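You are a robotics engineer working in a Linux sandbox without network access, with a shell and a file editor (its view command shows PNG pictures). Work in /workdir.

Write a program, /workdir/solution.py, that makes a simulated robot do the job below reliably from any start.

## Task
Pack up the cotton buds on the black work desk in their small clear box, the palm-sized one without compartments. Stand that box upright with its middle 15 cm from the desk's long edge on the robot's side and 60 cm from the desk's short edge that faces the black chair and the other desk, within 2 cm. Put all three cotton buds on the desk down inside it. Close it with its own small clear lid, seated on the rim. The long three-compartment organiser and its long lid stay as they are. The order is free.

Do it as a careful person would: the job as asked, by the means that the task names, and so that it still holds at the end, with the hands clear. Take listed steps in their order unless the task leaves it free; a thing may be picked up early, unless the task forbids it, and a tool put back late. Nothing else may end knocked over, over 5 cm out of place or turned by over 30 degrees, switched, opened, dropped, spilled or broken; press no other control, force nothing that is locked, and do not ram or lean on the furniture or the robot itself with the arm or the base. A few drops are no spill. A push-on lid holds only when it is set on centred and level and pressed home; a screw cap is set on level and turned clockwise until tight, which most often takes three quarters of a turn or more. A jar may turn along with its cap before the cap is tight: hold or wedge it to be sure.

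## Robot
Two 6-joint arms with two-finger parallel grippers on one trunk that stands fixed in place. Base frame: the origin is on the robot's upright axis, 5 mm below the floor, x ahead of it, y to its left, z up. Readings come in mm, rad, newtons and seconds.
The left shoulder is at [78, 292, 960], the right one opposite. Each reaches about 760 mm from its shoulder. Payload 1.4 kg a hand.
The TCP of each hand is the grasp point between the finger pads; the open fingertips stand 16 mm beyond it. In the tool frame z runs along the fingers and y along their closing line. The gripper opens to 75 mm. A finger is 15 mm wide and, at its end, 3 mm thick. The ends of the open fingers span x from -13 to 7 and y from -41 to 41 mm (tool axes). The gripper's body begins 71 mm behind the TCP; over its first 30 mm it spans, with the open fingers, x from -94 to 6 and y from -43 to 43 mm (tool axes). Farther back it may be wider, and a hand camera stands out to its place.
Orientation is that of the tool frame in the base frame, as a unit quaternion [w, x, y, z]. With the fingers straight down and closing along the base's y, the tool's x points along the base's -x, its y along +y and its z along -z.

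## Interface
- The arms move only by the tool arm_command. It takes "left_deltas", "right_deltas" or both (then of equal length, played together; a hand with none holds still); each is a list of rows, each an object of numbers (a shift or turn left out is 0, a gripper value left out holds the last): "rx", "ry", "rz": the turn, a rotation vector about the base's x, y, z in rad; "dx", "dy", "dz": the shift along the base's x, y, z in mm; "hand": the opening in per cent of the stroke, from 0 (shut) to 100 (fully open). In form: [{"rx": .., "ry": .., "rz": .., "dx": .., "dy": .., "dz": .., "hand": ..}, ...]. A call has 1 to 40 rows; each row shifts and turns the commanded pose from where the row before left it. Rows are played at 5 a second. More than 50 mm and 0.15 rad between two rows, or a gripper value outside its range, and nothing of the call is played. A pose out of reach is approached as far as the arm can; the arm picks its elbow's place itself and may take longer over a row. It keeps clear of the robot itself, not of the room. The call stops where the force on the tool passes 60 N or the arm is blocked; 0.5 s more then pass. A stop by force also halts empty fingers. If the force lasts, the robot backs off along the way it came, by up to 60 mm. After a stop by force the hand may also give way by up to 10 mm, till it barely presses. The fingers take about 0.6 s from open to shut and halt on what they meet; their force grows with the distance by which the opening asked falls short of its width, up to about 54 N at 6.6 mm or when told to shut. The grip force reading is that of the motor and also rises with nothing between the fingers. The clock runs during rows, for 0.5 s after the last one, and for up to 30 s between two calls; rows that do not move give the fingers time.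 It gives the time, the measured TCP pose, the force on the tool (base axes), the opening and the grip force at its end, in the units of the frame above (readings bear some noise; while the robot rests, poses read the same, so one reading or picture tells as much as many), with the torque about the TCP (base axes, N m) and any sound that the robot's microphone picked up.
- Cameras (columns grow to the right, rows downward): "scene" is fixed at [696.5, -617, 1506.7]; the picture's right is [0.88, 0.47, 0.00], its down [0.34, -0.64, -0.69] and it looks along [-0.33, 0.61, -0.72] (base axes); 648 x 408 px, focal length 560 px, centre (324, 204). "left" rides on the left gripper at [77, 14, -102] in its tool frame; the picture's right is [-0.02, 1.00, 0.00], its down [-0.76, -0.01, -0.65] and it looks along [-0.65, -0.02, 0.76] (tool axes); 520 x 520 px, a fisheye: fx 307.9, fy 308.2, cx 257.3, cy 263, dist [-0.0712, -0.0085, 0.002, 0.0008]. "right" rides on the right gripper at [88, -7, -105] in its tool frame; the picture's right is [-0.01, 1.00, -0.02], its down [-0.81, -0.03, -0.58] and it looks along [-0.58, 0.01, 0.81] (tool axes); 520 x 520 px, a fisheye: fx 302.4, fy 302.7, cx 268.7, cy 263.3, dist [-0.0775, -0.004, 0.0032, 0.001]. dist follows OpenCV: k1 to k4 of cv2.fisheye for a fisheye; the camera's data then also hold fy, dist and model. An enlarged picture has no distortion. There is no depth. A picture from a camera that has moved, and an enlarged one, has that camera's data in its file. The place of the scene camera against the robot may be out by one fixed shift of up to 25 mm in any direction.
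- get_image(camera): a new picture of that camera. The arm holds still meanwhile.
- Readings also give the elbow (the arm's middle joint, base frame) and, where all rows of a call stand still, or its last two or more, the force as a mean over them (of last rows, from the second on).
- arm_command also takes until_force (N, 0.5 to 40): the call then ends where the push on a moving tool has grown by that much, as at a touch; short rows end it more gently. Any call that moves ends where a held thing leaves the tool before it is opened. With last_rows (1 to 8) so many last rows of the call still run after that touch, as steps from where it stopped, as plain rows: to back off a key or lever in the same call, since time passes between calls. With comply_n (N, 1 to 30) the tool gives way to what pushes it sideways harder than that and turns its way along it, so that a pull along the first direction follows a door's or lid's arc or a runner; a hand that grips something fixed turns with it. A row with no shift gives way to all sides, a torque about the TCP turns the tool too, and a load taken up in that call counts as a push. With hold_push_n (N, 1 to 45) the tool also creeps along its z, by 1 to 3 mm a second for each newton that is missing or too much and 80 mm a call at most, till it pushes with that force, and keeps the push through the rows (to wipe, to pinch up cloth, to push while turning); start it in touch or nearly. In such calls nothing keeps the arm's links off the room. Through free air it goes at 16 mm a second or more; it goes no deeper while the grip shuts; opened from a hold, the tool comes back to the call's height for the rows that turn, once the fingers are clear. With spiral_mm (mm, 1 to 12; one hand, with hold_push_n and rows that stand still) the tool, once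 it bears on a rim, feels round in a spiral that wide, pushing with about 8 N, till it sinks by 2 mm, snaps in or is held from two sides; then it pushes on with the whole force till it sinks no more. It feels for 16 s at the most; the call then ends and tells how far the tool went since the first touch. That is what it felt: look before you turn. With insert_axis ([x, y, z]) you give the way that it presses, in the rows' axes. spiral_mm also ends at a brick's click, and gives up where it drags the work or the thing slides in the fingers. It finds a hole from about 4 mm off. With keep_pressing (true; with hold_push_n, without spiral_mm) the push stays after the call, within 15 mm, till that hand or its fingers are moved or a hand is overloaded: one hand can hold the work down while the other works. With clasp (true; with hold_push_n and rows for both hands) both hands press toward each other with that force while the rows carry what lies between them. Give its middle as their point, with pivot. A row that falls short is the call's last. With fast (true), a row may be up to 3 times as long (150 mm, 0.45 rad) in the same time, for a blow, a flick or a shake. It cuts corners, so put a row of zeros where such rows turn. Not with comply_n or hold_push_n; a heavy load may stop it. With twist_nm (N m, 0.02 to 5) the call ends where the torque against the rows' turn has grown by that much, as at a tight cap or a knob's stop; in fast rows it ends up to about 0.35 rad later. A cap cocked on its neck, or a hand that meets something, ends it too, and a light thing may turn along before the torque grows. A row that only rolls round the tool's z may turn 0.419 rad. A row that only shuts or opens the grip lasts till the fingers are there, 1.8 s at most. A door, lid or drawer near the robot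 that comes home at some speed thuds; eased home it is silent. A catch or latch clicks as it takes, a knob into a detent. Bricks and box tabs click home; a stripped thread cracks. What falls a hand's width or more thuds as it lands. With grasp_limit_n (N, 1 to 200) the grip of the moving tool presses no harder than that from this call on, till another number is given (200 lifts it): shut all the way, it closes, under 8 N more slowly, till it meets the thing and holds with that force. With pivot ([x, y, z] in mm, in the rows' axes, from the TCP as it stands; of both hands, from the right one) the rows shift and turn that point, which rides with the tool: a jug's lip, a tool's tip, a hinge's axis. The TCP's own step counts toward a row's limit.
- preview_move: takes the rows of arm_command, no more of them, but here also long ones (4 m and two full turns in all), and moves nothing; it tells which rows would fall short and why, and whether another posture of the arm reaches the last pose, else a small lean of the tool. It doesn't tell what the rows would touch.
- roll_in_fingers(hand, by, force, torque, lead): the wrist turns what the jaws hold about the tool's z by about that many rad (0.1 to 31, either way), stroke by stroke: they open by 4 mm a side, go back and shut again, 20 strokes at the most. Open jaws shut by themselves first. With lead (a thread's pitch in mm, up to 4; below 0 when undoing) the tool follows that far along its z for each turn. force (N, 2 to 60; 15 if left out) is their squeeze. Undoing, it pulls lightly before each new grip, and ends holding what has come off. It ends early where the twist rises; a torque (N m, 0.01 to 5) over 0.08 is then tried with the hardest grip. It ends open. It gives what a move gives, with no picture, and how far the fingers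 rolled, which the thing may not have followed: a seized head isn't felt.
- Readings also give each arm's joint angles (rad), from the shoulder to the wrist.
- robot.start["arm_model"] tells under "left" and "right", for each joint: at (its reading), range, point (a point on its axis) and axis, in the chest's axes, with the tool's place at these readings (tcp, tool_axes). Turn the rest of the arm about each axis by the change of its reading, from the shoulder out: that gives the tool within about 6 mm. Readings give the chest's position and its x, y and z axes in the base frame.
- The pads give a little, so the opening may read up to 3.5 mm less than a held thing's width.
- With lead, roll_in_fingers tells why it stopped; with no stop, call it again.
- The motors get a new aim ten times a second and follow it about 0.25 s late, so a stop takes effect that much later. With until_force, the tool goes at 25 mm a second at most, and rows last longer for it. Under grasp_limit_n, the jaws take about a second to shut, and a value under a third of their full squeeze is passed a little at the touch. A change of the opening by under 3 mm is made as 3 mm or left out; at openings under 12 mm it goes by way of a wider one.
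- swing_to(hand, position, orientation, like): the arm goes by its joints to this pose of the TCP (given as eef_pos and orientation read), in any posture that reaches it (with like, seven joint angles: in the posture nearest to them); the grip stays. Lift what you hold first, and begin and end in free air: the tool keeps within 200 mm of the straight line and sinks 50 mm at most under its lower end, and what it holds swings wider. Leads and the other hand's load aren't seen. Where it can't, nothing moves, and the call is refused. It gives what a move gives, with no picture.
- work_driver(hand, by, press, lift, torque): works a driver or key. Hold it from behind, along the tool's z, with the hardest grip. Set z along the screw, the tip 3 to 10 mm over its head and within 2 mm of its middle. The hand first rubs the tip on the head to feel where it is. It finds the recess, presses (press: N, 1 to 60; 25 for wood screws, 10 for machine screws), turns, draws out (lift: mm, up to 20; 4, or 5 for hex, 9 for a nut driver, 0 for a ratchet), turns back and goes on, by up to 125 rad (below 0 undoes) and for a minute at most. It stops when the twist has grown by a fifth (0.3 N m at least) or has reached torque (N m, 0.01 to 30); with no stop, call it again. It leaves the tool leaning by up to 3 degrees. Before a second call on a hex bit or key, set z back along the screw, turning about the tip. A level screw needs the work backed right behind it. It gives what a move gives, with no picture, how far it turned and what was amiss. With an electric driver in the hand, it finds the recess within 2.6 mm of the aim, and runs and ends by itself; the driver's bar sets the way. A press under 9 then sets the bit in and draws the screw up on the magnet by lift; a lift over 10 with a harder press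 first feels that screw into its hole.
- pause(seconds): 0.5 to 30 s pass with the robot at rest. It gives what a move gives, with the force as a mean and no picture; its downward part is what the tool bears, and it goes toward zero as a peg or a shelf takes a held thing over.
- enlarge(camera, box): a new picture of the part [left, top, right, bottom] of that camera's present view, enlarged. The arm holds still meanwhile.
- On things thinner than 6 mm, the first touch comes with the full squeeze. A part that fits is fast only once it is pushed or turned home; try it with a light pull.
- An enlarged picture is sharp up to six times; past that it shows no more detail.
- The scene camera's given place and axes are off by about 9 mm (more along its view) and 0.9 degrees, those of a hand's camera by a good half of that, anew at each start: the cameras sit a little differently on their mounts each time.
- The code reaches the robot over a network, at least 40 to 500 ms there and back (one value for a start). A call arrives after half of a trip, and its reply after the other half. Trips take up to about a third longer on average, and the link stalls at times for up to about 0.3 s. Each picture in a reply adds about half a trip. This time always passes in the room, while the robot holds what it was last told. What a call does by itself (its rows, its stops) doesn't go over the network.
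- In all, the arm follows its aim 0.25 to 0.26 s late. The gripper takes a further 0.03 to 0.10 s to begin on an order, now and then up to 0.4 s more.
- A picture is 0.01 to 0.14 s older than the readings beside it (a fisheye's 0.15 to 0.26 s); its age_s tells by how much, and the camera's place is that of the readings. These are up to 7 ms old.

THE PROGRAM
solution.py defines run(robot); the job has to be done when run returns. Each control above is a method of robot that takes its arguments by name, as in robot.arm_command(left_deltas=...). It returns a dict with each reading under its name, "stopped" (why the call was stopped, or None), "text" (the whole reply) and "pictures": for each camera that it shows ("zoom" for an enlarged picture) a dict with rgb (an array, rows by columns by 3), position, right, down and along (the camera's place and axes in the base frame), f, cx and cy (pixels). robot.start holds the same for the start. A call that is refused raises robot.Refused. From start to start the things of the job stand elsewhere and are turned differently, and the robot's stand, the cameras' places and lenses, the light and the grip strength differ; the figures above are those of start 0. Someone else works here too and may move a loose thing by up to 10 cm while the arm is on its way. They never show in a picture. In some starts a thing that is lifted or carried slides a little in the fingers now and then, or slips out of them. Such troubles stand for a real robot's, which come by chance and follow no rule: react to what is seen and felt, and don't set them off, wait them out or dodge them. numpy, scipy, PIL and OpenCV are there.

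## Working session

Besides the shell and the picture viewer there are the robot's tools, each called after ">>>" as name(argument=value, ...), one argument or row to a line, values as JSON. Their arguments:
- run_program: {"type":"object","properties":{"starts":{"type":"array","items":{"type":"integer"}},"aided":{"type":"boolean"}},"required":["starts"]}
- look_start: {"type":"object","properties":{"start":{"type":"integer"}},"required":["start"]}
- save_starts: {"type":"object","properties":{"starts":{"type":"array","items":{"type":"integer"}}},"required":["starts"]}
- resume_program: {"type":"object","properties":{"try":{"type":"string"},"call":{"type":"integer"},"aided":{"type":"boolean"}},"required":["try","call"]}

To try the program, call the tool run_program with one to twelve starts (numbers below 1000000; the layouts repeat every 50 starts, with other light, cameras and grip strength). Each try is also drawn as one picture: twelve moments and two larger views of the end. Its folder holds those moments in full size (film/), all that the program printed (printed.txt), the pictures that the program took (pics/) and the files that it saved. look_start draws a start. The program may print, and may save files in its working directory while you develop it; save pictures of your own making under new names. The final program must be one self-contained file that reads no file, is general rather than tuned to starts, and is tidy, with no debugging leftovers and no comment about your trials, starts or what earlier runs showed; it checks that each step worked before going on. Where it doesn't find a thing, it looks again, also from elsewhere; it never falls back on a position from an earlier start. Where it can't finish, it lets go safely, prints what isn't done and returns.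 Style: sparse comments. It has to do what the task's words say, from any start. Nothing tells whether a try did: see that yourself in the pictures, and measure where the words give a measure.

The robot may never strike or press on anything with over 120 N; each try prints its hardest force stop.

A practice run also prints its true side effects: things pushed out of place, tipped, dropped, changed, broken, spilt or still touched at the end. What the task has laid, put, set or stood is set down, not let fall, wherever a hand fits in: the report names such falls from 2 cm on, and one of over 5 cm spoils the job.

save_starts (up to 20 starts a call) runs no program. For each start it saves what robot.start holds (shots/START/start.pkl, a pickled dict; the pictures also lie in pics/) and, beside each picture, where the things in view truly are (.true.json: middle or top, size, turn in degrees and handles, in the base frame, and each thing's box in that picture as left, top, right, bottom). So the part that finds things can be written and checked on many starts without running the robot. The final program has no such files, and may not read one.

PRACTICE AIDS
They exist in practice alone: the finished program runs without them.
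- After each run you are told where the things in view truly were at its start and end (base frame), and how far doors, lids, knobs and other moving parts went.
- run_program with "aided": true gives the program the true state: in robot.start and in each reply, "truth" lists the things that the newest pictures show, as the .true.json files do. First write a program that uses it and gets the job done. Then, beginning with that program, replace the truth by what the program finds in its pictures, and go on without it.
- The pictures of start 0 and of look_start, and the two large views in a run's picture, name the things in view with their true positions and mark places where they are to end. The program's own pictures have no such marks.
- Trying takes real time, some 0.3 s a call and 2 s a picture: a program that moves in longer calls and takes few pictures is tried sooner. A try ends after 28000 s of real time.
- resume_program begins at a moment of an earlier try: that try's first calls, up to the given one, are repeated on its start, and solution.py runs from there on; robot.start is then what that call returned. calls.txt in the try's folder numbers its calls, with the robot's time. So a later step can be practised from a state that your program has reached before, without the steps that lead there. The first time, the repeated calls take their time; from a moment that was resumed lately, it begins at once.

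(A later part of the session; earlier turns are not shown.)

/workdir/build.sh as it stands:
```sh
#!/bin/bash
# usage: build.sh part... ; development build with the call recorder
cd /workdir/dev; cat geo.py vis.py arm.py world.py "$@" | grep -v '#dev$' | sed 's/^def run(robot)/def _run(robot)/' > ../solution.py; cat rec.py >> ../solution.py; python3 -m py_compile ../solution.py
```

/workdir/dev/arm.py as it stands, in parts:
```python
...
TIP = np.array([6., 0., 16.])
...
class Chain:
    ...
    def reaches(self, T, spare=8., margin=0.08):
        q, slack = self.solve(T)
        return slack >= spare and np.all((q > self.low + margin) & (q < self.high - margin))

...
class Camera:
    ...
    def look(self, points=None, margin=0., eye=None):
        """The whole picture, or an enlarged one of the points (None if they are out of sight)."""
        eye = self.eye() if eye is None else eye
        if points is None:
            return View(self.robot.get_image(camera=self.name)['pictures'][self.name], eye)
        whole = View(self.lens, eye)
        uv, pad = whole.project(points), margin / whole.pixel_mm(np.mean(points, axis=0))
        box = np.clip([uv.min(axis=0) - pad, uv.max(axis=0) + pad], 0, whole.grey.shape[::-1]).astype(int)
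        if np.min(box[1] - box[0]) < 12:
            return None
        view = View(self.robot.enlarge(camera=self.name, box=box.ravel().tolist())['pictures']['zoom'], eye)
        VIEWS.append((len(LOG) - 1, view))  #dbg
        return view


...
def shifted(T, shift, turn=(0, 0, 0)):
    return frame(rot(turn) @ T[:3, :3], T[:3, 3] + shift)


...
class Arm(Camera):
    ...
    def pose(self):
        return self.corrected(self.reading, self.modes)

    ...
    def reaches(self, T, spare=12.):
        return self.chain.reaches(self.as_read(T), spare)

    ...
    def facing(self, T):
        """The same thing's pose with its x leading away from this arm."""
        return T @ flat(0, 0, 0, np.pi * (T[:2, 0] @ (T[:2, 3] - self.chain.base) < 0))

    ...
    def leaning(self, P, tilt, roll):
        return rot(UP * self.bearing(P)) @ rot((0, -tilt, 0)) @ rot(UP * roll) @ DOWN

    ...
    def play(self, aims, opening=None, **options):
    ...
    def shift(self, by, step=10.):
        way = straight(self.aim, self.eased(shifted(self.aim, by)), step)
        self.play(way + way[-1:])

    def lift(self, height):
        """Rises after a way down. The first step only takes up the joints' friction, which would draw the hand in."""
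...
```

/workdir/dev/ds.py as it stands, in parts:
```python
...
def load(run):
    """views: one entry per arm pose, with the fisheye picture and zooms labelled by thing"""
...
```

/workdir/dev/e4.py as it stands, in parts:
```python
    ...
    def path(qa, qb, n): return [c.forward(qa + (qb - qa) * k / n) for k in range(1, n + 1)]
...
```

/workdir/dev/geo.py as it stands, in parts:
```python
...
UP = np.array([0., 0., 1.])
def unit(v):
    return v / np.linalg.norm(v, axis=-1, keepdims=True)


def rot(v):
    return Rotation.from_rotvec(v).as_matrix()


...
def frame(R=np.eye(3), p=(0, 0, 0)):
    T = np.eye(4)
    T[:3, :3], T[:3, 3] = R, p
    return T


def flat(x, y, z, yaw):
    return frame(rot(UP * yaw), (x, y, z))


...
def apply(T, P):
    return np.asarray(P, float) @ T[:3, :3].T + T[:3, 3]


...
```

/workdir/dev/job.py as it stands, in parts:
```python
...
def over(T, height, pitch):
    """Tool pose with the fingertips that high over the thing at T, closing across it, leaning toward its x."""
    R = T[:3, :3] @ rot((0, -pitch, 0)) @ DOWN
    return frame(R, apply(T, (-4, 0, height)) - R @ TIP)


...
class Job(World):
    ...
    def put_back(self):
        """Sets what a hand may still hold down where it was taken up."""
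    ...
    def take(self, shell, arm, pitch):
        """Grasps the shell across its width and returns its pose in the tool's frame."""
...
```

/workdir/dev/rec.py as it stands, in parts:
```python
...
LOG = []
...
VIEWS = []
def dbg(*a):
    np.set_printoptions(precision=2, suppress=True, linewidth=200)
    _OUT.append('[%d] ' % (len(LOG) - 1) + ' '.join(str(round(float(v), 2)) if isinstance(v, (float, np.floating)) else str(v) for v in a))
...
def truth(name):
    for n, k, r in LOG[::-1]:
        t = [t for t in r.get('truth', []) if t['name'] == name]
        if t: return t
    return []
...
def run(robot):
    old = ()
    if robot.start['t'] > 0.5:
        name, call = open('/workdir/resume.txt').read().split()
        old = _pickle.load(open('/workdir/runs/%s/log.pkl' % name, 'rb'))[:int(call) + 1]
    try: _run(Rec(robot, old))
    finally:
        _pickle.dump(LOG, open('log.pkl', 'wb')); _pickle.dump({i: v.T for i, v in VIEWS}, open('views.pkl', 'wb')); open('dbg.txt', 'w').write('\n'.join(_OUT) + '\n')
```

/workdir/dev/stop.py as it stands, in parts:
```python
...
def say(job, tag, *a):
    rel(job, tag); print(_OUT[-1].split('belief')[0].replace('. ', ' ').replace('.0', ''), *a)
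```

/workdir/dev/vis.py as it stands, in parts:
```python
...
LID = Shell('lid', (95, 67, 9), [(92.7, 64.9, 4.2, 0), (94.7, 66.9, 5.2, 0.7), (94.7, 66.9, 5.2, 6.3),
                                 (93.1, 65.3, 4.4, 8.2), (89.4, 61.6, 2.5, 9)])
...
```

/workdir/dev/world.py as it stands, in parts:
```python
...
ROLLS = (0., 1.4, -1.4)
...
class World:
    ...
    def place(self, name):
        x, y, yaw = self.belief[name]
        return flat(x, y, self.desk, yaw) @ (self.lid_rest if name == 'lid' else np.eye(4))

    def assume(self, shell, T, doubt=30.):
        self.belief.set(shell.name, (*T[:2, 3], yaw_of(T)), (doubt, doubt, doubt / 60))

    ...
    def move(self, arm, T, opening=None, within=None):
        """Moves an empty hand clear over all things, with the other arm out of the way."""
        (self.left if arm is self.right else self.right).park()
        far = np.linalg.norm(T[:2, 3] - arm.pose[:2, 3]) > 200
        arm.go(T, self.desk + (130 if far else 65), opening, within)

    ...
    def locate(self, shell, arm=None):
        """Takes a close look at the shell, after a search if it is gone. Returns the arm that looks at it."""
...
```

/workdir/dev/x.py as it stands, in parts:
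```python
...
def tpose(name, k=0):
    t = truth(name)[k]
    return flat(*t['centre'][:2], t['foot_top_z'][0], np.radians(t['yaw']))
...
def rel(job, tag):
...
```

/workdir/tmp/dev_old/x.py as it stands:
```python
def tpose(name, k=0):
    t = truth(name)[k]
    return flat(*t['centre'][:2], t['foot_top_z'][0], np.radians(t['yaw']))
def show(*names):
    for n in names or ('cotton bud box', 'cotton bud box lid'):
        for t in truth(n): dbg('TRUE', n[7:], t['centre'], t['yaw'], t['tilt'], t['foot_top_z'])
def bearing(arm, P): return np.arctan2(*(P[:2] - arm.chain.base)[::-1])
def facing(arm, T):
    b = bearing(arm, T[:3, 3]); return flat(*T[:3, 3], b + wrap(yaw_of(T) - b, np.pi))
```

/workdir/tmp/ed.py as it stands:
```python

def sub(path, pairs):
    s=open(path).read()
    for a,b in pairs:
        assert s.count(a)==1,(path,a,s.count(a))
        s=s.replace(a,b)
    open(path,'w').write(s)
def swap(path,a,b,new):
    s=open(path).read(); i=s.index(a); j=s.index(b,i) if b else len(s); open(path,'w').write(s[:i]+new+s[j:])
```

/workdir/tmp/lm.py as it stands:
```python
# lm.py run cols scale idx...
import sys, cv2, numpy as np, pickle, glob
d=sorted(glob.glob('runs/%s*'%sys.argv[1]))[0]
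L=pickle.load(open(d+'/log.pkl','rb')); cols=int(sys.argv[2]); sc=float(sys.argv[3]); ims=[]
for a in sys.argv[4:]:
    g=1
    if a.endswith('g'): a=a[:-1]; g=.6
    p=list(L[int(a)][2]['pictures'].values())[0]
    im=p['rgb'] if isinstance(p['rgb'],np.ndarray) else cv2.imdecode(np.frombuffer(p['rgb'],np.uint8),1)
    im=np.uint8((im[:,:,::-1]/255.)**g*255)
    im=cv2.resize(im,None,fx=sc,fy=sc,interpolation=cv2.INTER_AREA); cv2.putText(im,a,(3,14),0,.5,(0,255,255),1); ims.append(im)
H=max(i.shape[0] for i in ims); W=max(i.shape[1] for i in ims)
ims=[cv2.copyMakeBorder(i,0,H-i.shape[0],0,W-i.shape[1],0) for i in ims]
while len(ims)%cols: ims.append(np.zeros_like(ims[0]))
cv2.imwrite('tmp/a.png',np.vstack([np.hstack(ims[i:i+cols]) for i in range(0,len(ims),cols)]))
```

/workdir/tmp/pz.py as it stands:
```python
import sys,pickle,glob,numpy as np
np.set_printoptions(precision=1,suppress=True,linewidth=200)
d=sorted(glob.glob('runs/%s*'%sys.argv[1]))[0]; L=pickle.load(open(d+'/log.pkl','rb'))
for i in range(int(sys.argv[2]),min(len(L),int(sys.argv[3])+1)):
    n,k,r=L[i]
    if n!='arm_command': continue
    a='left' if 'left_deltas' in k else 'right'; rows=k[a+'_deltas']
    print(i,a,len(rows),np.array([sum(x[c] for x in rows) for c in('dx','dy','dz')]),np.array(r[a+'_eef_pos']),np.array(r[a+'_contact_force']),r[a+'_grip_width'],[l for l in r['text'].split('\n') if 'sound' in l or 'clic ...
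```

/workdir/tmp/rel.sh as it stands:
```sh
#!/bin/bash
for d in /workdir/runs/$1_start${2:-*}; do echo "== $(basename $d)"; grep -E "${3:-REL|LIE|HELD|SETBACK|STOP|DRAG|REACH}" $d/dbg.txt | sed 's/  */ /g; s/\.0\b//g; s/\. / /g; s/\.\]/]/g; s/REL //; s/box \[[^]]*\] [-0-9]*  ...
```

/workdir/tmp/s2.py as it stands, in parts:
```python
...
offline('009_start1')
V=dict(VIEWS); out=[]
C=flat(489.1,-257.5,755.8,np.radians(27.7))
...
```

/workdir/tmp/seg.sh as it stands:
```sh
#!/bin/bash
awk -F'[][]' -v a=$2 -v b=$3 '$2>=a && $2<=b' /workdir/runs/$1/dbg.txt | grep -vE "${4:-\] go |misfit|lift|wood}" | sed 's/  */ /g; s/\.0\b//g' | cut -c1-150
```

```bash
cd /workdir && bash tmp/rel.sh 038 21 'REL|LIE|HELD|SETBACK|STOP|DRAG|REACH|PRESS |pushed|NUDGE'
```

```text
== 038_start21
[150] DRAG left 0.5 1.4 [615.69 33.74] [412.14 15.6 ]
[172] HELD 0.68 [-0.28 0.16 -0.18 -0.04 0.12 0.22]
[175] ON lid [-3 3 14] 0 tilt 0 [20 29] belief [4 4]
[178] FREE lid [-4 4 14] 0 tilt 6 [14 34] belief [5 3]
[180] pushed left 0.1 9.15
[183] NUDGE lid [-4 -1 12] -1 tilt 3 [14 30] belief [8 6]
[185] pushed left 0.1 6.43
[188] NUDGE lid [-4 0 12] -1 tilt 4 [14 30] belief [9 7]
[196] LIE [5.9 5.99 6.51] [-3.31 -0.55 56.9 ]
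[200] PRESS [ 0.85 -1.01 43.84] [-0.9 0.5 4.8]
[202] PRESSED lid [-4 0 12] -1 tilt 3 [14 29] belief [3 4]
[210] LIE [4.96 5.03 5.63] [-3.2 0.1 56.91]
[212] pushed left 0.1 9.28
[215] NUDGE lid [-4 0 12] 0 tilt 3 [14 29] belief [6 4]
[223] LIE [5.67 7.58 4.7 ] [-3.15 0.22 56.91]
[227] PRESS [ 0.5 -0.94 43.35] [-8 2.8 3.6]
[229] PRESSED lid [-4 0 12] 0 tilt 3 [14 29] belief [4 4]
[237] LIE [5.47 8.74 4.89] [-3.23 0.26 56.91]
[246] SETBACK the box was moved
[259] LIE [5.6 9.41 5.02] [-3.3 0.21 56.9 ]
[261] pushed left 0.1 12.92
[264] NUDGE lid [-3 0 12] 0 tilt 3 [14 29] belief [7 2]
[272] LIE [6.49 4.39 4.94] [-3.05 -0.04 56.92]
[275] PRESS [ 0.3 0.65 45.92] [-12.4 3.9 2.6]
[277] PRESSED lid [-4 1 12] -1 tilt 3 [14 29] belief [2 4]
[285] LIE [6.62 4.49 5.12] [-3.18 0.13 56.91]
[287] pushed left 0.1 4.52
[290] NUDGE lid [-4 1 12] -1 tilt 3 [14 29] belief [3 1]
[298] LIE [4.72 3.99 4.83] [-2.56 0.31 56.94]
[302] PRESS [-1.67 -2.08 42.23] [0.7 0.6 3.3]
[304] PRESSED lid [-3 0 12] -1 tilt 3 [14 29] belief [-0 4]
[312] LIE [10.96 4 5.69] [-3.15 0.08 56.91]
[321] SETBACK the box was moved
[334] LIE [10.88 4.06 5.66] [-3.23 0.07 56.91]
[336] pushed left 0.1 14.34
[339] NUDGE lid [-4 0 12] -1 tilt 3 [14 29] belief [-2 3]
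[347] LIE [1.73 6.21 3.17] [-1.88 0.14 56.97]
[350] STOP stopped in row 13 (left hand): the arm was blocked (hand on something outside); the commanded pose is now the measured 
[350] PRESS [ 0.06 -0.52 46.44] [-14.3 4.4 12.2]
[352] PRESSED lid [-4 0 12] 0 tilt 3 [14 29] belief [9 1]
[360] LIE [2.75 5.06 4.84] [-2.29 0.28 56.95]
[363] pushed left 0.4 16.47
[366] NUDGE lid [-4 0 12] -1 tilt 3 [14 29] belief [-9 4]
[374] LIE [2.69 3.74 2 ] [-1.45 0.13 56.98]
[376] DRAG left 0.6 1.4 [675.92 103.46] [491.11 33.77]
[386] DRAG left 0.1 1.4 [485.03 28.47] [491.11 33.77]
[397] DRAG left 0.1 1.4 [497.3 31.33] [491.11 33.77]
```

```bash
cd /workdir && ls -la runs/038_start24 | head -12; tail -5 runs/038_start24/calls.txt | cut -c1-200; grep -E "REL" runs/038_start21/dbg.txt | sed 's/  */ /g; s/\.0\b//g' | cut -c1-60 | head -12; bash tmp/seg.sh 038_start26 159 182 'fit |\] go |misfit|wood|rim|rival' | cut -c1-140;  python3 tmp/pz.py 038_start26 166 177
```

```text
total 1528
drwxr-xr-x  4 agent agent    4096 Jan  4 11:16 .
drwxr-xr-x 93 agent agent    4096 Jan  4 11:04 ..
-rw-r--r--  1 agent agent    4254 Jan  1  1970 calls.txt
drwxr-xr-x  2 agent agent    4096 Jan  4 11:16 film
-rw-r--r--  1 agent agent 1463362 Jan  1  1970 film.png
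drwxr-xr-x  2 agent agent    4096 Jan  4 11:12 pics
-rw-r--r--  1 agent agent       0 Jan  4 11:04 printed.txt
-rw-r--r--  1 agent agent   72269 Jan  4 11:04 solution.py
192 445.3 s arm_command
193 450.6 s arm_command
194 450.7 s enlarge
195 455.0 s arm_command
196 455.4 s enlarge
[175] REL ON box [415, 154] -4 lid [-3. 3. 14.] 0 tilt 0 [20
[178] REL FREE box [415, 154] -4 lid [-4. 4. 14.] 0 tilt 6 [
[183] REL NUDGE box [409, 114] 1 lid [-4. -1. 12.] -1 tilt 3
[188] REL NUDGE box [450, 110] -3 lid [-4. 0. 12.] -1 tilt 4
[202] REL PRESSED box [450, 110] -3 lid [-4. 0. 12.] -1 tilt
[215] REL NUDGE box [490, 107] -5 lid [-4. 0. 12.] 0 tilt 3 
[229] REL PRESSED box [490, 107] -5 lid [-4. 0. 12.] 0 tilt 
[264] REL NUDGE box [530, 104] -4 lid [-3. 0. 12.] 0 tilt 3 
[277] REL PRESSED box [532, 103] -4 lid [-4. 1. 12.] -1 tilt
[290] REL NUDGE box [575, 102] -2 lid [-4. 1. 12.] -1 tilt 3
[304] REL PRESSED box [577, 102] -2 lid [-3. 0. 12.] -1 tilt
[339] REL NUDGE box [624, 99] 0 lid [-4. 0. 12.] -1 tilt 3 [
[159] lift 35 [ 4.85 1.22 31. ] [-0.08 0.69 0.23]
[159] TRUE bud box [438, 214, 756] 2 0 [746, 766]
[159] TRUE bud box lid [626, 28, 750] -115 0 [746, 755]
[161] see left box 0.83 [ 0.02 -0.53] [-0.36 0.02 -0.36]
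[163] see left lid 0.71 [-0.14 -0.7 ] [-0.25 0.87 -0.18]
[165] see left box 0.84 [-0.55 -0.75] [-0.2 -0.1 -0.18]
[165] DRAG left 0.4 1.4 [610.89 29.82] [450.97 56.68]
[172] miss [-34.54 10.84 -3.02] [ 5.3 -1.7 2.4]
[173] miss [ 6.46 -2.16 5.68] [ 4.9 -0.7 1.3]
[174] miss [ 7.36 -2.96 6.28] [-0.9 1.6 2.7]
[177] lift 25 [-0.91 -0.44 21.7 ] [0.17 2.36 0.04]
[177] TRUE bud box [438, 214, 756] 2 0 [746, 766]
[177] TRUE bud box lid [485, 53, 750] -125 180 [746, 755]
[179] see left lid 0.82 [16.49 -1.18] [ 1.26 0.72 -0.1 ]
[181] see left box 0.84 [-0.09 0.43] [-1.03 -0.03 -0.14]
166 left 24 [ 140.4 -167.5  -38.9] [607.5  36.8 786.4] [-4.5  2.4  1.8] 0.0 []
167 left 15 [ 2.5 -0.3 -4.1] [608.1  36.3 778.7] [-5.7  2.   0.9] 0.0 []
168 left 15 [1.9 0.2 3.6] [615.   36.3 786.9] [-2.4  0.3  2.1] 0.0 []
169 left 15 [-5.   0.2 -4.6] [606.4  36.7 779.2] [-5.   2.1  1.3] 0.0 []
170 left 15 [ 3.6 -0.2  3.1] [610.8  36.1 784. ] [-5.9  2.   1.7] 0.0 []
171 left 10 [  0.   0. -24.] [616.7  33.4 773.4] [-4.3  1.4  5.5] 0.0 []
172 left 21 [-161.3   26.7   -4.3] [484.   52.  772.7] [ 5.3 -1.7  2.4] 0.0 []
173 left 11 [-34.5  10.8   0. ] [443.  65. 764.] [ 4.9 -0.7  1.3] 0.0 []
174 left 3 [ 6.5 -2.2  0. ] [442.1  65.8 763.4] [-0.9  1.6  2.7] 0.0 []
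175 left 3 [ 7.4 -3.   0. ] [442.6  65.6 763.4] [-3.8  2.5  6.9] 0.0 []
176 left 4 [13.9 -3.   0. ] [444.3  65.2 763.1] [-6.3  4.5  9.9] 0.0 []
177 left 6 [ 5.1 -3.1 47.4] [443.3  65.3 784.8] [ 0.3  0.8 -2.3] 0.0 []
```

```bash
cd /workdir && for d in runs/03[5-8]_*; do echo -n "${d#runs/0}: "; grep -E "REL" $d/dbg.txt 2>/dev/null | head -7 | sed 's/.*REL \(.\)[A-Z]* box.*lid \[\([^]]*\)\] \([-0-9.]*\) tilt \([0-9]*\).*/\1(\2)t\4/; s/\.//g; s/  */ /g; s/( /(/' | tr '\n' ' '; echo; done; cat > tmp/slip.py <<'E'
import sys,pickle,glob,re,numpy as np,os
for d in sorted(sum((glob.glob('runs/%s*'%a) for a in sys.argv[1:]),[])):
    if not os.path.exists(d+'/dbg.txt'): continue
    txt=open(d+'/dbg.txt').read(); L=pickle.load(open(d+'/log.pkl','rb')); o=[]
    def lid(i,step):
        while 0<=i<len(L):
            t=[t for t in L[i][2].get('truth',[]) if t['name']=='cotton bud box lid']
            if t and (step<0 or L[i][0]!='arm_command'): return np.array(t[0]['centre'])
            i+=step
    for m in re.finditer(r'\[(\d+)\] DRAG (\w+) ([\d.]+) ([-\d.]+).*?\[(\d+)\] +miss',txt,re.S):
        a,arm,j=int(m[1]),m[2],int(m[5]); p0,p1=(np.array(L[k][2][arm+'_eef_pos']) for k in (j-1,j+4))
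        l0,l1=lid(a,-1),lid(j+5,1)
        if l1 is None or np.linalg.norm(l1-l0)<1 and np.linalg.norm(p1-p0)>30: continue
        u=(p1-p0)[:2]; n=np.linalg.norm(u); o.append('%s%s t%s r%s %d slip %d'%('B' if l0[2]-L[j][2][arm+'_eef_pos'][2]>-99 and 'ON' in txt[:m.start()] else 'L',arm[0],m[3],m[4],n,n-(l1-l0)[:2]@u/n))
    print(d[5:],' | '.join(o))
E
python3 tmp/slip.py 035 036 037 038
```

```text
35_start1: O(-3 -4 15)t0 F(-5 -4 14)t6 N(-4 0 12)t3 N(0 0 13)t3 P(0 0 10)t0 
35_start10: O(-4 -2 16)t1 F(-4 -2 14)t6 N(-5 1 12)t3 N(0 1 10)t1 P(0 1 9)t0 
35_start4: O(-5 -4 15)t0 F(-6 -5 14)t6 N(-6 -1 14)t6 N(0 -1 12)t5 P(0 -2 12)t5 
35_start6: O(-4 -4 15)t0 F(-5 -5 14)t6 N(-5 0 15)t6 N(-1 -3 12)t5 N(1 0 12)t4 P(0 1 10)t0 
35_start7: O(-4 -4 15)t0 F(-5 -4 14)t6 N(-6 1 12)t3 N(1 0 10)t0 P(0 0 10)t0 
35_start9: 
36_start14: O(-4 -3 14)t0 F(-4 -3 14)t6 N(-3 1 12)t3 N(1 1 12)t3 P(0 1 9)t0 
36_start2: O(-4 -3 15)t0 F(-5 -4 14)t6 N(-7 11 14)t6 N(1 7 12)t5 N(0 0 10)t0 P(0 0 10)t0 
36_start4: O(-4 -5 14)t1 F(-5 -6 14)t6 N(-5 -3 14)t6 N(-1 -5 11)t5 N(0 -1 12)t5 P(0 0 9)t0 
36_start8: O(-3 -3 15)t1 F(-3 -4 14)t6 N(-4 0 12)t3 N(1 1 11)t2 P(0 1 10)t0 
36_start9: O(-4 -3 15)t1 F(-4 -3 14)t6 N(-4 0 12)t3 N(0 1 10)t1 P(0 1 9)t0 
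37_start11: O(-3 4 14)t0 F(-3 5 14)t6 N(-4 -1 12)t3 N(0 0 11)t3 P(0 0 9)t0 
37_start12: O(-3 -3 14)t0 F(-3 -4 14)t6 N(-4 0 12)t3 N(0 1 11)t2 P(0 1 9)t0 
37_start13: O(-4 -3 14)t0 F(-4 -3 14)t6 N(-4 0 14)t5 N(-2 1 12)t3 P(-2 0 12)t3 N(0 0 10)t1 
37_start16: O(-3 -2 16)t1 F(-3 -3 15)t6 N(-4 0 12)t3 N(0 0 11)t1 P(0 1 10)t0 
37_start17: O(-4 3 14)t0 F(-4 3 14)t6 N(-4 -1 12)t3 N(1 0 11)t2 P(0 0 9)t0 
37_start18: 
37_start50: O(-3 -5 15)t0 F(-3 -5 14)t6 N(-4 1 12)t3 N(0 0 12)t2 P(0 0 10)t0 
37_start53: O(-3 -2 15)t0 F(-3 -3 14)t6 N(-3 1 12)t3 N(1 1 11)t3 P(0 0 9)t0 
38_start18: 
38_start19: O(-3 -4 15)t0 F(-3 -5 14)t6 N(-4 1 12)t3 N(1 1 10)t1 P(0 1 10)t0 
38_start20: O(-4 -3 14)t0 F(-5 -4 14)t6 N(-4 1 11)t3 N(-1 1 11)t2 P(0 0 9)t0 
38_start21: O(-3 3 14)t0 F(-4 4 14)t6 N(-4 -1 12)t3 N(-4 0 12)t4 P(-4 0 12)t3 N(-4 0 12)t3 P(-4 0 12)t3 
38_start22: O(-2 -4 15)t1 F(-3 -4 14)t6 N(-4 14 14)t7 N(2 10 12)t6 N(0 0 11)t3 P(0 1 10)t0 
38_start23: O(-3 -4 15)t0 F(-3 -4 15)t6 N(-4 0 12)t3 N(0 1 12)t3 P(0 0 10)t0 
38_start24: 
38_start26: O(-2 5 15)t179 F(-2 4 14)t180 N(0 -6 14)t180 N(6 -6 14)t180 O(-4 3 15)t179 F(-4 3 14)t180 N(-2 -4 14)t180 
38_start28: O(-3 -6 15)t0 F(-4 -7 14)t6 N(-5 1 12)t3 N(0 0 11)t2 P(0 0 10)t0 
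38_start29: O(-3 -5 15)t0 F(-4 -6 14)t6 N(-5 -2 14)t6 N(1 -1 12)t5 N(1 0 12)t4 P(0 0 10)t0 
035_start1 Bl t0.1 r0.0 35 slip 1
035_start10 Br t0.2 r1.4 81 slip 3 | Br t0.1 r1.4 6 slip 1
035_start4 Lr t0.2 r1.4 102 slip 3 | Bl t0.1 r1.4 25 slip 2
035_start6 Bl t0.1 r1.4 66 slip -2
035_start7 Bl t0.1 r1.4 36 slip 0
035_start9 
036_start14 Lr t0.4 r1.4 175 slip 6 | Br t0.2 r-1.4 221 slip 3
036_start2 Lr t0.6 r1.4 179 slip 10 | Br t0.1 r-1.4 157 slip 0 | Bl t0.2 r1.4 7 slip 0
036_start4 Lr t0.2 r1.4 80 slip 2 | Bl t0.1 r1.4 47 slip -6
036_start8 Lr t0.6 r1.4 233 slip 12 | Br t0.2 r-1.4 169 slip 0 | Bl t0.1 r1.4 5 slip 0 | Bl t0.1 r1.4 7 slip 4
036_start9 Lr t0.3 r1.4 114 slip 7 | Bl t0.1 r0.0 79 slip 3
037_start11 Ll t0.4 r1.4 183 slip 12 | Bl t0.1 r1.4 95 slip -3 | Bl t0.1 r1.4 6 slip 62
037_start12 Bl t0.1 r0.0 41 slip 0
037_start13 Br t0.1 r-1.4 144 slip 1
037_start16 Bl t0.1 r1.4 166 slip 1
037_start17 Ll t0.3 r1.4 122 slip 29 | Bl t0.1 r0.0 135 slip -1
037_start18 
037_start50 Lr t0.2 r1.4 112 slip 10 | Bl t0.2 r1.4 172 slip 3
037_start53 Lr t0.5 r1.4 154 slip -1 | Bl t0.1 r1.4 124 slip -1
038_start18 
038_start19 Lr t0.2 r1.4 130 slip 6 | Br t0.2 r-1.4 149 slip -4
038_start20 Br t0.1 r1.4 118 slip -3
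038_start21 Ll t0.5 r1.4 197 slip -3 | Bl t0.6 r1.4 194 slip -7 | Bl t0.1 r1.4 9 slip -2 | Bl t0.1 r1.4 3 slip 0
038_start22 Lr t0.2 r1.4 159 slip 17 | Br t0.2 r-1.4 250 slip 3 | Bl t0.1 r1.4 3 slip 1 | Bl t0.1 r1.4 1 slip 1 | Bl t0.1 r1.4 11 slip 0
038_start23 Lr t0.4 r1.4 182 slip 4 | Bl t0.4 r1.4 212 slip -5
038_start26 Ll t0.4 r1.4 175 slip 32
038_start28 Lr t0.6 r1.4 258 slip 66 | Br t0.2 r-1.4 180 slip 2 | Bl t0.1 r1.4 4 slip 0 | Bl t0.1 r1.4 2 slip 0 | Bl t0.1 r1.4 6 slip 3
038_start29 Bl t0.1 r0.0 39 slip 0
```

```bash
cd /workdir && bash tmp/seg.sh 038_start21 238 247 '\] go |misfit|wood|rim|rival' | cut -c1-140; python3 tmp/lm.py 038_start21 3 0.8 192g 194g 196g 246g 321g 204g
```

```text
[239] fit 0.85 0.57
[239] fit 0.39 0.34
[239] fit 0 0.56
[239] fit 0.97 0.82
[239] fit 0.41 0.46
[239] fit 0 0.82
[239] see left lid 0.82 [0.13 0.06] [17.34 -0.13 -3.39]
[239] moved 0.49
[243] TAKE lid left 0.1 66.7 [-0.52 0.04 10.87] [-3.8 1.2 0.2]
[244] lift 8.66 [ 5.01 -0.97 22.9 ] [0. 0. 0.]
[246] fit 0 0.15
[246] see left box NOT
[246] SETBACK the box was moved
[247] lift 22.24 [ 3.29 -0.87 31. ] [-0.26 0.77 -0. ]
```

View /workdir/tmp/a.png

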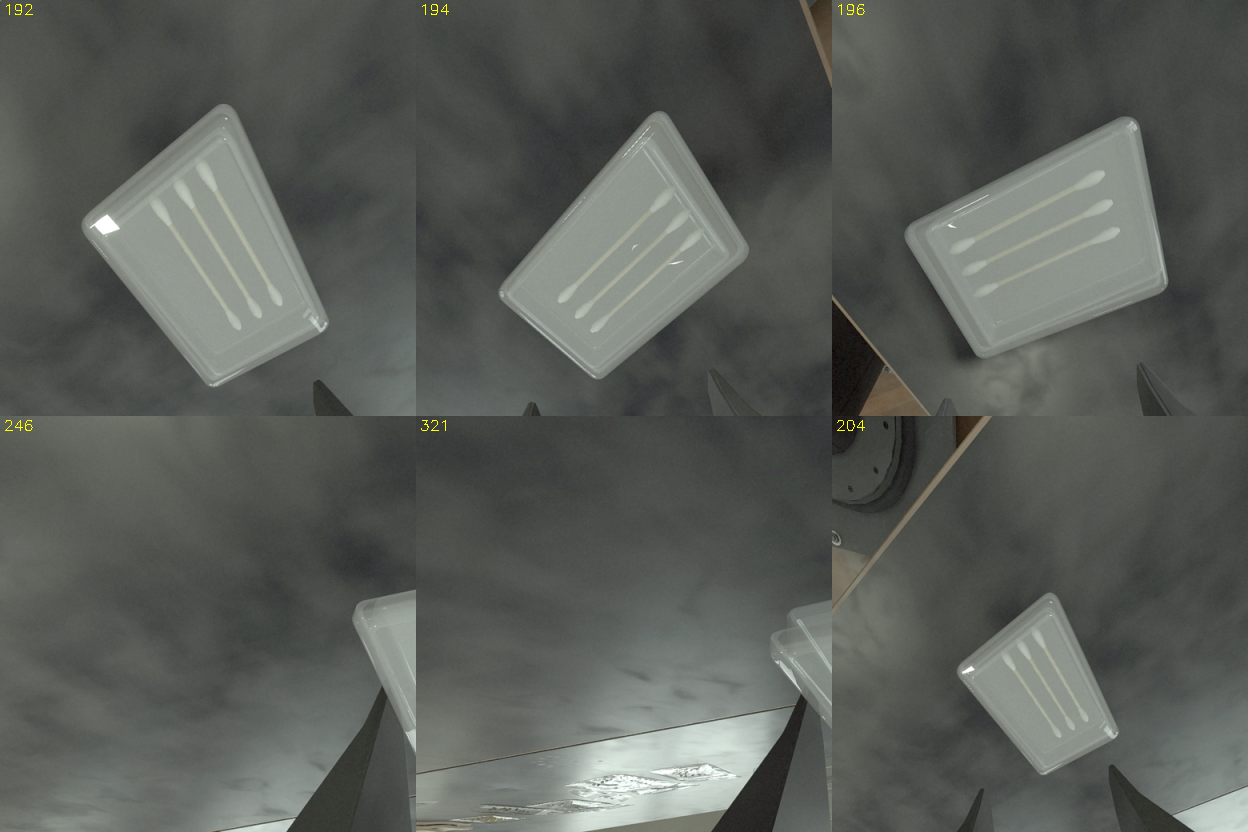

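```bash
cd /workdir && cat dev/stop.py dev/e15.py dev/e21.py
```

```text
class Done(BaseException): pass
_run0 = _run
def _run(robot):
    try: _run0(robot)
    except Done: pass
def once(f):
    def g(*a):
        try: f(*a)
        except Setback as e: print('SETBACK', e)
        raise Done
    return g
def say(job, tag, *a):
    rel(job, tag); print(_OUT[-1].split('belief')[0].replace('. ', ' ').replace('.0', ''), *a)
def _run(robot):
    job = Job(robot)
    try:
        job.persist(job.survey, 3)
        job.find_buds(3)
        job.persist(lambda: job.pitch_for(job.left, job.place('box')) or job.bring_box(job.left), 4)
        job.persist(job.close_box, 6)
    except GiveUp as reason:
        print('Not done:', reason)
    job.put_back()
    for arm in job.arms:
        arm.park()
    verdict(job)
def nudge2(self, side, arm, runup=55, steps=(45, 45)):
    lid = self.place('lid')
    P = np.r_[lid[:2, 3], self.desk + 11] + side * (LID.size[:2] @ abs(side @ lid[:3, :2]) / 2 + runup)
    across = arm.facing(flat(*P, np.arctan2(side[0], -side[1])))
    for pitch, turn in product(np.arange(0.1, 0.65, 0.1), (0, np.pi)):
        R = rot(0.25 * np.cross(UP, side)) @ over(across @ flat(0, 0, 0, turn), 0, pitch)[:3, :3]
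        start = frame(R, P - R @ TIP)
        if arm.reaches(start) and arm.reaches(shifted(start, -sum(steps) * side)):
            break
    self.move(arm, start, 0, within=2.5)
    way = [shifted(arm.aim, -side * s) for s in np.cumsum(steps)]
    arm.play(way + way[-1:], fast=True)
    print(pitch, apply(arm.pose, TIP)[2] - self.desk, LOG[-1][2]['t'] - LOG[-2][2]['t'])
    arm.shift(22 * side + 8 * UP, 5)
    arm.shift(40 * UP)
    self.assume(LID, shifted(lid, -(sum(steps) - runup) * side))
    self.locate(LID)
    say(self, 'NUDGE')
_n0 = Job.nudge_lid
@once
def trial(self, side, arm):
    nudge2(self, side, arm, 70, (55, 55))
    Job.press_lid(self, arm)
    self.locate(LID)
    say(self, 'PRESSED')
Job.nudge_lid = lambda self, side, arm: (_n0 if len(LOG) <= int(open('/workdir/resume.txt').read().split()[1]) else trial)(self, side, arm)
```

```bash
cd /workdir && cp dev/job.py dev/job38.py && python3 - <<'E'
import sys; sys.path.insert(0,'tmp')
from ed import *
sub('dev/arm.py',[("VIEWS.append((len(LOG) - 1, view))","VIEWS.append((len(LOG) - 1, view.T))")])
sub('dev/rec.py',[("{i: v.T for i, v in VIEWS}","dict(VIEWS)")])
E
cat > dev/e22.py <<'E'
def nudge2(self, side, arm, runup=70, steps=(55, 55), h=11, lean=0.25):
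    lid = self.place('lid')
    P = np.r_[lid[:2, 3], self.desk + h] + side * (LID.size[:2] @ abs(side @ lid[:3, :2]) / 2 + runup)
    across = arm.facing(flat(*P, np.arctan2(side[0], -side[1])))
    for pitch in np.arange(0.1, 0.65, 0.1):
        R = rot(lean * np.cross(UP, side)) @ over(across, 0, pitch)[:3, :3]
        start = frame(R, P - R @ TIP)
        if arm.reaches(start) and arm.reaches(shifted(start, -sum(steps) * side)):
            break
    self.move(arm, start, 0, within=2.5)
    way = [shifted(arm.aim, -side * s) for s in np.cumsum(steps)]
    arm.play(way + way[-1:], fast=True)
    z = apply(arm.pose, TIP)[2] - self.desk
    arm.shift(22 * side + 8 * UP, 5)
    arm.shift(40 * UP)
    self.assume(LID, shifted(lid, -(sum(steps) - runup) * side))
    self.locate(LID)
    say(self, 'NUDGE', round(z))
def lifttest(self, arm):
    self.take(LID, arm, 0.1)
    arm.lift(15)
    say(self, 'LIFT', truth('cotton bud box')[0]['centre'])
@once
def trial(self, arm):
    T = arm.facing(self.place('lid')); x = -unit(T[:3, 0] * (1, 1, 0))
    say(self, 'START')
    nudge2(self, x, arm)
    nudge2(self, x, arm, 100, (90, 45))
    lifttest(self, arm)
Job.lie_of_lid = trial
E
echo "038_start21 190" > resume.txt; sed -n 188,192p runs/038_start21/calls.txt; ./build.sh x.py job38.py stop.py e22.py
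```

```text
188 462.7 s enlarge
189 468.7 s arm_command
190 469.0 s enlarge
191 474.7 s arm_command
192 475.2 s enlarge
```

>>> resume_program(
  try="038_start21",
  call=190,
  aided=true,
)

```text
start 21: the program ran to its end; ended at 544 s after 17 calls; force stops 0; side effects: none; picture: runs/039_start21/film.png
truly, at the start (base frame, mm): cotton bud box middle [442.0, -271.0, 768.0], turned -5.0 degrees; work desk top [699.0, 34.0, 758.0], turned -93.0 degrees; cotton bud middle [409.0, 229.0, 760.0], turned 145.0 degrees; cotton bud middle [368.0, -177.0, 760.0], turned -118.0 degrees; cotton bud middle [576.0, 229.0, 760.0], turned 117.0 degrees; cotton bud box lid middle [631.0, 31.0, 762.0], turned -153.0 degrees; nail sticker sheet middle [689.0, -331.0, 758.0], its own corners [[664.0, -376.0, 758.0], [725.0, -367.0, 758.0], [714.0, -286.0, 758.0], [653.0, -295.0, 758.0]], 100% lying open
truly, at the end (base frame, mm): cotton bud box middle [525.0, 108.0, 768.0], turned -3.0 degrees; work desk top [699.0, 34.0, 758.0], turned -93.0 degrees; cotton bud middle [521.0, 102.0, 764.0], turned 177.0 degrees; cotton bud middle [522.0, 125.0, 764.0], turned 177.0 degrees; cotton bud middle [521.0, 114.0, 764.0], turned 177.0 degrees; cotton bud box lid middle [521.0, 109.0, 780.0], turned 176.0 degrees; sixty second key middle [682.0, 490.0, 848.0], slid to -0.0 (shut 0.0, open 2.0); practice tile middle [639.0, 346.0, 763.0], turned -40.0 degrees; thirty second key middle [687.0, 573.0, 848.0], slid to -0.0 (shut 0.0, open 2.0)
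truly, parts that move: sixty second key slides from 0 (shut) to 2 (open) mm: -0 at the start, -0 to -0 on the way, -0 at the end; thirty second key slides from 0 (shut) to 2 (open) mm: -0 at the start, -0 to -0 on the way, -0 at the end
[191] REL START box [450, 110] -3 lid [-4  0 12.] -1 tilt 4 [14 30.] 
[198] REL NUDGE box [489, 110] -2 lid [-4  0 12.] -1 tilt 4 [14 30.]  9
[205] REL NUDGE box [525, 108] -3 lid [-4  1 12.] -1 tilt 4 [14 30.]  7
SETBACK a pose was out of reach
```

```bash
cd /workdir && python3 - <<'E'
import sys; sys.path.insert(0,'tmp')
from ed import *
swap('dev/e22.py',"    nudge2(self, x, arm)\n","Job.lie_of_lid","""    y = np.cross(UP, x)
    lifttest(self, arm)
    self.put_back()
    self.locate(LID)
    say(self, 'BACK')
    nudge2(self, y, arm)
    nudge2(self, x, arm)
""")
E
./build.sh x.py job38.py stop.py e22.py
```

```text
(no output)
```

>>> resume_program(
  try="038_start21",
  call=190,
  aided=true,
)

```text
start 21: the program ran to its end; ended at 573 s after 32 calls; force stops 0; side effects: none; picture: runs/040_start21/film.png
truly, at the start (base frame, mm): cotton bud box middle [442.0, -271.0, 768.0], turned -5.0 degrees; work desk top [699.0, 34.0, 758.0], turned -93.0 degrees; cotton bud middle [409.0, 229.0, 760.0], turned 145.0 degrees; cotton bud middle [368.0, -177.0, 760.0], turned -118.0 degrees; cotton bud middle [576.0, 229.0, 760.0], turned 117.0 degrees; cotton bud box lid middle [631.0, 31.0, 762.0], turned -153.0 degrees; nail sticker sheet middle [689.0, -331.0, 758.0], its own corners [[664.0, -376.0, 758.0], [725.0, -367.0, 758.0], [714.0, -286.0, 758.0], [653.0, -295.0, 758.0]], 100% lying open
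truly, at the end (base frame, mm): cotton bud box middle [488.0, 160.0, 768.0], turned 1.0 degrees; work desk top [699.0, 34.0, 758.0], turned -93.0 degrees; cotton bud middle [485.0, 145.0, 764.0], turned 173.0 degrees; cotton bud middle [486.0, 167.0, 764.0], turned 176.0 degrees; cotton bud middle [485.0, 156.0, 764.0], turned 175.0 degrees; cotton bud box lid middle [484.0, 160.0, 780.0], turned -179.0 degrees; practice tile middle [639.0, 346.0, 763.0], turned -40.0 degrees
[191] REL START box [450, 110] -3 lid [-4  0 12.] -1 tilt 4 [14 30.] 
[198] REL LIFT box [446, 112] -3 lid [-3  0 13.] -1 tilt 2 [18 31.]  [446.0, 112.0, 780.0]
[206] REL BACK box [451, 111] -3 lid [-4  0 12.] 0 tilt 4 [14 30.] 
[214] REL NUDGE box [451, 154] -8 lid [-4  0 12.] -1 tilt 4 [14 30.]  3
[221] REL NUDGE box [488, 160] 1 lid [-4  0 12.] 0 tilt 4 [14 30.]  6
```

```bash
cd /workdir && python3 - <<'E'
import sys; sys.path.insert(0,'tmp')
from ed import *
swap('dev/e22.py',"@once",None,"""@once
def trial(self, side):
    arm = self.worker
    T = arm.facing(self.place('lid')); x = -unit(T[:3, 0] * (1, 1, 0))
    say(self, 'START')
    nudge2(self, side, arm, 60, (45, 45))
    lifttest(self, arm)
Job.nudge_lid = trial
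""")
E
echo "038_start21 178" > resume.txt; ./build.sh x.py job38.py stop.py e22.py
```

```text
(no output)
```

>>> resume_program(
  try="038_start21",
  call=178,
  aided=true,
)

```text
start 21: the program ran to its end; ended at 519 s after 21 calls; force stops 0; side effects: none; picture: runs/041_start21/film.png
truly, at the start (base frame, mm): cotton bud box middle [442.0, -271.0, 768.0], turned -5.0 degrees; work desk top [699.0, 34.0, 758.0], turned -93.0 degrees; cotton bud middle [409.0, 229.0, 760.0], turned 145.0 degrees; cotton bud middle [368.0, -177.0, 760.0], turned -118.0 degrees; cotton bud middle [576.0, 229.0, 760.0], turned 117.0 degrees; cotton bud box lid middle [631.0, 31.0, 762.0], turned -153.0 degrees; nail sticker sheet middle [689.0, -331.0, 758.0], its own corners [[664.0, -376.0, 758.0], [725.0, -367.0, 758.0], [714.0, -286.0, 758.0], [653.0, -295.0, 758.0]], 100% lying open
truly, at the end (base frame, mm): cotton bud box middle [412.0, 127.0, 768.0], turned -2.0 degrees; work desk top [699.0, 34.0, 758.0], turned -93.0 degrees; cotton bud middle [412.0, 118.0, 764.0], turned 179.0 degrees; cotton bud middle [412.0, 141.0, 764.0], turned 178.0 degrees; cotton bud middle [413.0, 130.0, 764.0], turned 179.0 degrees; cotton bud box lid middle [409.0, 127.0, 780.0], turned 178.0 degrees; sixty second key middle [682.0, 490.0, 848.0], slid to -0.0 (shut 0.0, open 2.0); practice tile middle [639.0, 346.0, 763.0], turned -40.0 degrees; thirty second key middle [687.0, 573.0, 848.0], slid to -0.0 (shut 0.0, open 2.0)
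truly, parts that move: sixty second key slides from 0 (shut) to 2 (open) mm: -0 at the start, -0 to -0 on the way, -0 at the end; thirty second key slides from 0 (shut) to 2 (open) mm: -0 at the start, -0 to -0 on the way, -0 at the end
[179] REL START box [415, 154] -4 lid [-4  4 14.] 0 tilt 6 [14 34.] 
[186] REL NUDGE box [412, 126] -2 lid [-4  0 12.] 0 tilt 3 [14 29.]  10
[193] REL LIFT box [412, 127] -2 lid [-4  0 30.] 0 tilt 2 [34 47.]  [412.0, 127.0, 768.0]
```

```bash
cd /workdir && ls tmp/job_*; grep -n "command(" tmp/job_0*.py dev/e*.py | cut -c1-170 | head; grep -n "    def " tmp/job_027.py | tail -12
```

```text
tmp/job_020.py
tmp/job_027.py
tmp/job_035.py
tmp/job_036.py
dev/e17.py:23:        command(pusher.robot, {a: list(a.rows(w + w[-1:] * 2)) for a, w in ways.items()})
dev/e7.py:8:        r = robot.arm_command(right_deltas=[dict(dx=d[0] / n, dy=d[1] / n, dz=d[2] / n, hand=0)] * n + [{}] * 3, **k)
194:    def centre_bud(self, arm, grasp):
203:    def approach_box(self, arm, grasp, ahead, aside, height):
211:    def lay_bud(self, arm, grasp):
221:    def fill_box(self):
252:    def inspect_bud(self, arm, bud):
258:    def centre_lid(self, arm, grasp):
268:    def set_lid_on(self, arm, grasp):
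279:    def nudge_lid(self, side):
303:    def press_lid(self, arm):
313:    def lay_lid(self, arm):
326:    def close_box(self):
353:    def place_box(self):
```

```bash
cd /workdir && sed -n 279,302p tmp/job_027.py; cat dev/e17.py; cat runs/02[4-7]*/printed.txt | cut -c1-150 | head -30
```

```text
    def nudge_lid(self, side):
        """Pushes the lid from that side till its skirt bears on the wall, which centres it.
        The other hand's fingertips reach in under the lid and stop the box."""
        lid = self.place('lid')
        span = LID.size[:2] @ abs(side @ lid[:3, :2]) / 2 + 13
        pusher, stop = self.arms if side[1] > 0 else self.arms[::-1]
        hands = (stop, -side, 1, 0.6), (pusher, side, 10, 0.25)
        pusher.park()
        for arm, out, height, lean in hands:
            P = np.r_[lid[:2, 3], self.desk + height] + span * out
            across = arm.facing(flat(*P, np.arctan2(out[0], -out[1])))
            turns = [rot(lean * np.cross(UP, out)) @ over(across, 0, pitch)[:3, :3] for pitch in np.arange(0.1, 0.65, 0.1)]
            poses = [frame(R, P - R @ TIP) for R in turns]
            dbg('   hand', arm.name, [int(arm.reaches(T)) for T in poses])
            arm.go(next(filter(arm.reaches, poses), poses[-1]), self.desk + 75, 0, within=2.5)
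        pusher.shift(-34 * side, 3)
        dbg('   push', pusher.force, (pusher.aim - pusher.reading)[:3, 3]); rel(self, 'PUSHED')
        for arm, out, _, _ in hands[::-1]:
            arm.shift(22 * out + 8 * UP, 5)
            arm.shift(40 * UP)
        self.assume(LID, shifted(lid, -14 * side))
        self.nudged.append(side)
        rel(self, 'NUDGE')

class Done(BaseException): pass
_n0 = Job.nudge_lid
def nudge_lid(self, side):
    if len(LOG) < 106: return _n0(self, side)
    lid = self.place('lid')
    span = LID.size[:2] @ abs(side @ lid[:3, :2]) / 2 + 15
    pusher, stop = self.arms if side[1] > 0 else self.arms[::-1]
    hands = (stop, -side, 7, 0.6), (pusher, side, 14, 0.08)
    pusher.park()
    for arm, out, height, lean in hands:
        P = np.r_[lid[:2, 3], self.desk + height] + span * out
        across = arm.facing(flat(*P, np.arctan2(out[0], -out[1])))
        turns = [rot(lean * np.cross(UP, out)) @ over(across, 0, pitch)[:3, :3] for pitch in np.arange(0.1, 0.65, 0.1)]
        poses = [frame(R, P - R @ TIP) for R in turns]
        arm.go(next(filter(arm.reaches, poses), poses[-1]), self.desk + 75, 0, within=2.5)
    B = inv(flat(*lid[:2, 3], self.desk, np.arctan2(-side[1], -side[0])))
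    def rep(tag):
        rel(self, tag); print(_OUT[-1][10:].split('belief')[0], *[apply(B @ a.pose, TIP).round() for a in (pusher, stop)], *[(B[:3, :3] @ a.force).round() for a in (pusher, stop)])
    pusher.shift(-30 * side, 3)
    rep('0')
    for k in range(5):
        ways = {pusher: pusher.strained(-3 * side), stop: stop.strained(3 * side)}
        command(pusher.robot, {a: list(a.rows(w + w[-1:] * 2)) for a, w in ways.items()})
        rep(str(3 * k + 3))
    raise Done
Job.nudge_lid = nudge_lid
_run0 = _run
def _run(robot):
    try: _run0(robot)
    except Done: pass
VERDICT goal [25. -8.] buds 0 lid [ 0.  0. 10.] 0 setbacks 0 sets 1 presses 4
VERDICT goal [-35. -47.] buds 0 lid [ 0. -1. 10.] 0 setbacks 0 sets 1 presses 2
Not done: it took too many tries
VERDICT goal [ -3. -38.] buds 0 lid [ 1. 13. 11.] 6 setbacks 0 sets 2 presses 8
Not done: the box was moved
VERDICT goal [-16. -28.] buds 0 lid [-4.  0. 12.] 3 setbacks 1 sets 1 presses 10
Not done: a pose was out of reach
VERDICT goal [ -52. -265.] buds 0 lid [ 0.  0. 11.] 2 setbacks 3 sets 1 presses 6
Not done: the box was moved
VERDICT goal [  10. -252.] buds 0 lid [-2.  2. 12.] 3 setbacks 2 sets 1 presses 8
start [ 3.17 -0.27  2.6 ] 17.222058737967075 [ 0.03 -0.23 -0.97]
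[-0.92  0.22 -1.88] F [-3.53  0.26 11.3 ] cmd [-0.    6.19  3.12  0.02  0.37  0.01] act [-0.4  0.7 -0.5  0.5 -0.9 -0.3]
[131] REL P box [490.0, -24.0] -50.0 lid [-1.  0. 11.] 0.0 tilt 2 [15. 27.] belief [-0.  2.]
[-2.04  0.56 -4.87] F [-1.36 -0.07 22.3 ] cmd [-0.   12.36  6.23 -0.05  0.87  0.04] act [-0.5  1.4 -0.9  0.7 -1.4 -0.7]
[133] REL P box [490.0, -24.0] -50.0 lid [-1.  0. 10.] 0.0 tilt 1 [15. 25.] belief [-0.  2.]
[ -6.63   0.76 -13.34] F [-2.21 -0.83 28.8 ] cmd [-0.01 18.52  9.3  -0.21  1.4   0.09] act [-0.5  3.3 -1.   1.4 -1.7 -0.7]
[135] REL P box [490.0, -24.0] -50.0 lid [-1.  0.  9.] 0.0 tilt 0 [15. 24.] belief [-0.  2.]
[ -7.84   1.52 -14.62] F [-3.53  0.26 37.8 ] cmd [-0.01 24.62 12.3  -0.66  1.99  0.21] act [-0.7  4.  -1.9  2.1 -2.3 -0.9]
[137] REL P box [489.0, -24.0] -50.0 lid [0. 0. 9.] 0.0 tilt 0 [15. 24.] belief [-0.  2.]
0 box [501.0, -33.0] -41.0 lid [-1.  2. 12.] 0.0 tilt 3 [15. 29.]  [-38.   2.  11.] [63. -1.  8.] [-12.  -1.   1.] [-1.  0.  2.]
3 box [502.0, -34.0] -41.0 lid [-2.  2. 12.] 0.0 tilt 3 [16. 29.]  [-36.   1.  12.] [61.  0.  4.] [-2. -0.  1.] [ 1. -1.  2.]
6 box [502.0, -34.0] -41.0 lid [-2.  2. 12.] 0.0 tilt 2 [17. 29.]  [-35.  -0.  13.] [59.  1.  4.] [-4. -1.  1.] [7. 1. 2.]
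9 box [502.0, -33.0] -41.0 lid [-2.  1. 12.] 0.0 tilt 2 [17. 29.]  [-35.  -0.  14.] [57.  0.  4.] [-2.  1.  0.] [7. 1. 2.]
12 box [502.0, -33.0] -41.0 lid [-1.  1. 12.] 0.0 tilt 1 [19. 29.]  [-34.  -1.  16.] [56.  0.  3.] [-3.  1.  0.] [ 6. -5.  2.]
15 box [503.0, -33.0] -41.0 lid [-1.  0. 12.] 0.0 tilt 3 [20. 35.]  [-31.  -1.  22.] [55.  1.  4.] [-9.  0.  2.] [14.  0.  3.]
```

```bash
cd /workdir && cat > dev/e23.py <<'E'
def lidpos(job):
    rel(job, 'D'); return np.array(truth('cotton bud box lid')[0]['centre'])
def drag2(self, P, to, depth, step, rolls=ROLLS, opening=0):
    to = np.r_[to[:2], P[2]]
    for tilt, roll, arm in product(np.arange(0.4, 0.95, 0.1), rolls, self.arms):
        R = arm.leaning(P, tilt, roll)
        start, end = (frame(R, Q - R @ TIP) for Q in (P, to))
        if arm.reaches(start) and arm.reaches(end):
            break
    self.move(arm, shifted(start, 10 * UP), opening)
    arm.shift(-(10 + depth) * UP, 3)
    p0, l0 = arm.pose[:3, 3], lidpos(self); out = []
    for k in range(2):
        arm.shift((to - P) / 2 + (k == 0) * 15 * unit(to - P), step)
        p1, l1 = arm.pose[:3, 3], lidpos(self); u = (p1 - p0)[:2]; n = np.linalg.norm(u)
        out.append((round(n), round(n - (l1 - l0)[:2] @ u / n), round(arm.force[2], 1))); p0, l0 = p1, l1
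    print(arm.name, round(tilt, 1), roll, 'depth', depth, 'step', step, out)
    arm.shift((arm.reading - arm.aim)[:3, 3] * (1, 1, 0), 6)
    arm.lift(25)
    self.assume(LID, tpose('cotton bud box lid'))
_d0 = Job.drag
@once
def trial(self, P, to):
    u = unit(to - P) * (1, 1, 0) * 60
    for depth, step, rolls in ((14, 8, (1.4,)), (30, 8, (1.4,)), (14, 3, (1.4,))):
        for sign in (1, -1):
            P = self.place('lid')[:3, 3] + 9 * UP
            drag2(self, P, P + sign * u, depth, step, rolls)
Job.drag = lambda self, P, to: (_d0 if len(LOG) <= int(open('/workdir/resume.txt').read().split()[1]) else trial)(self, P, to)
E
echo "038_start26 165" > resume.txt; ./build.sh x.py job38.py stop.py e23.py
```

```text
(no output)
```

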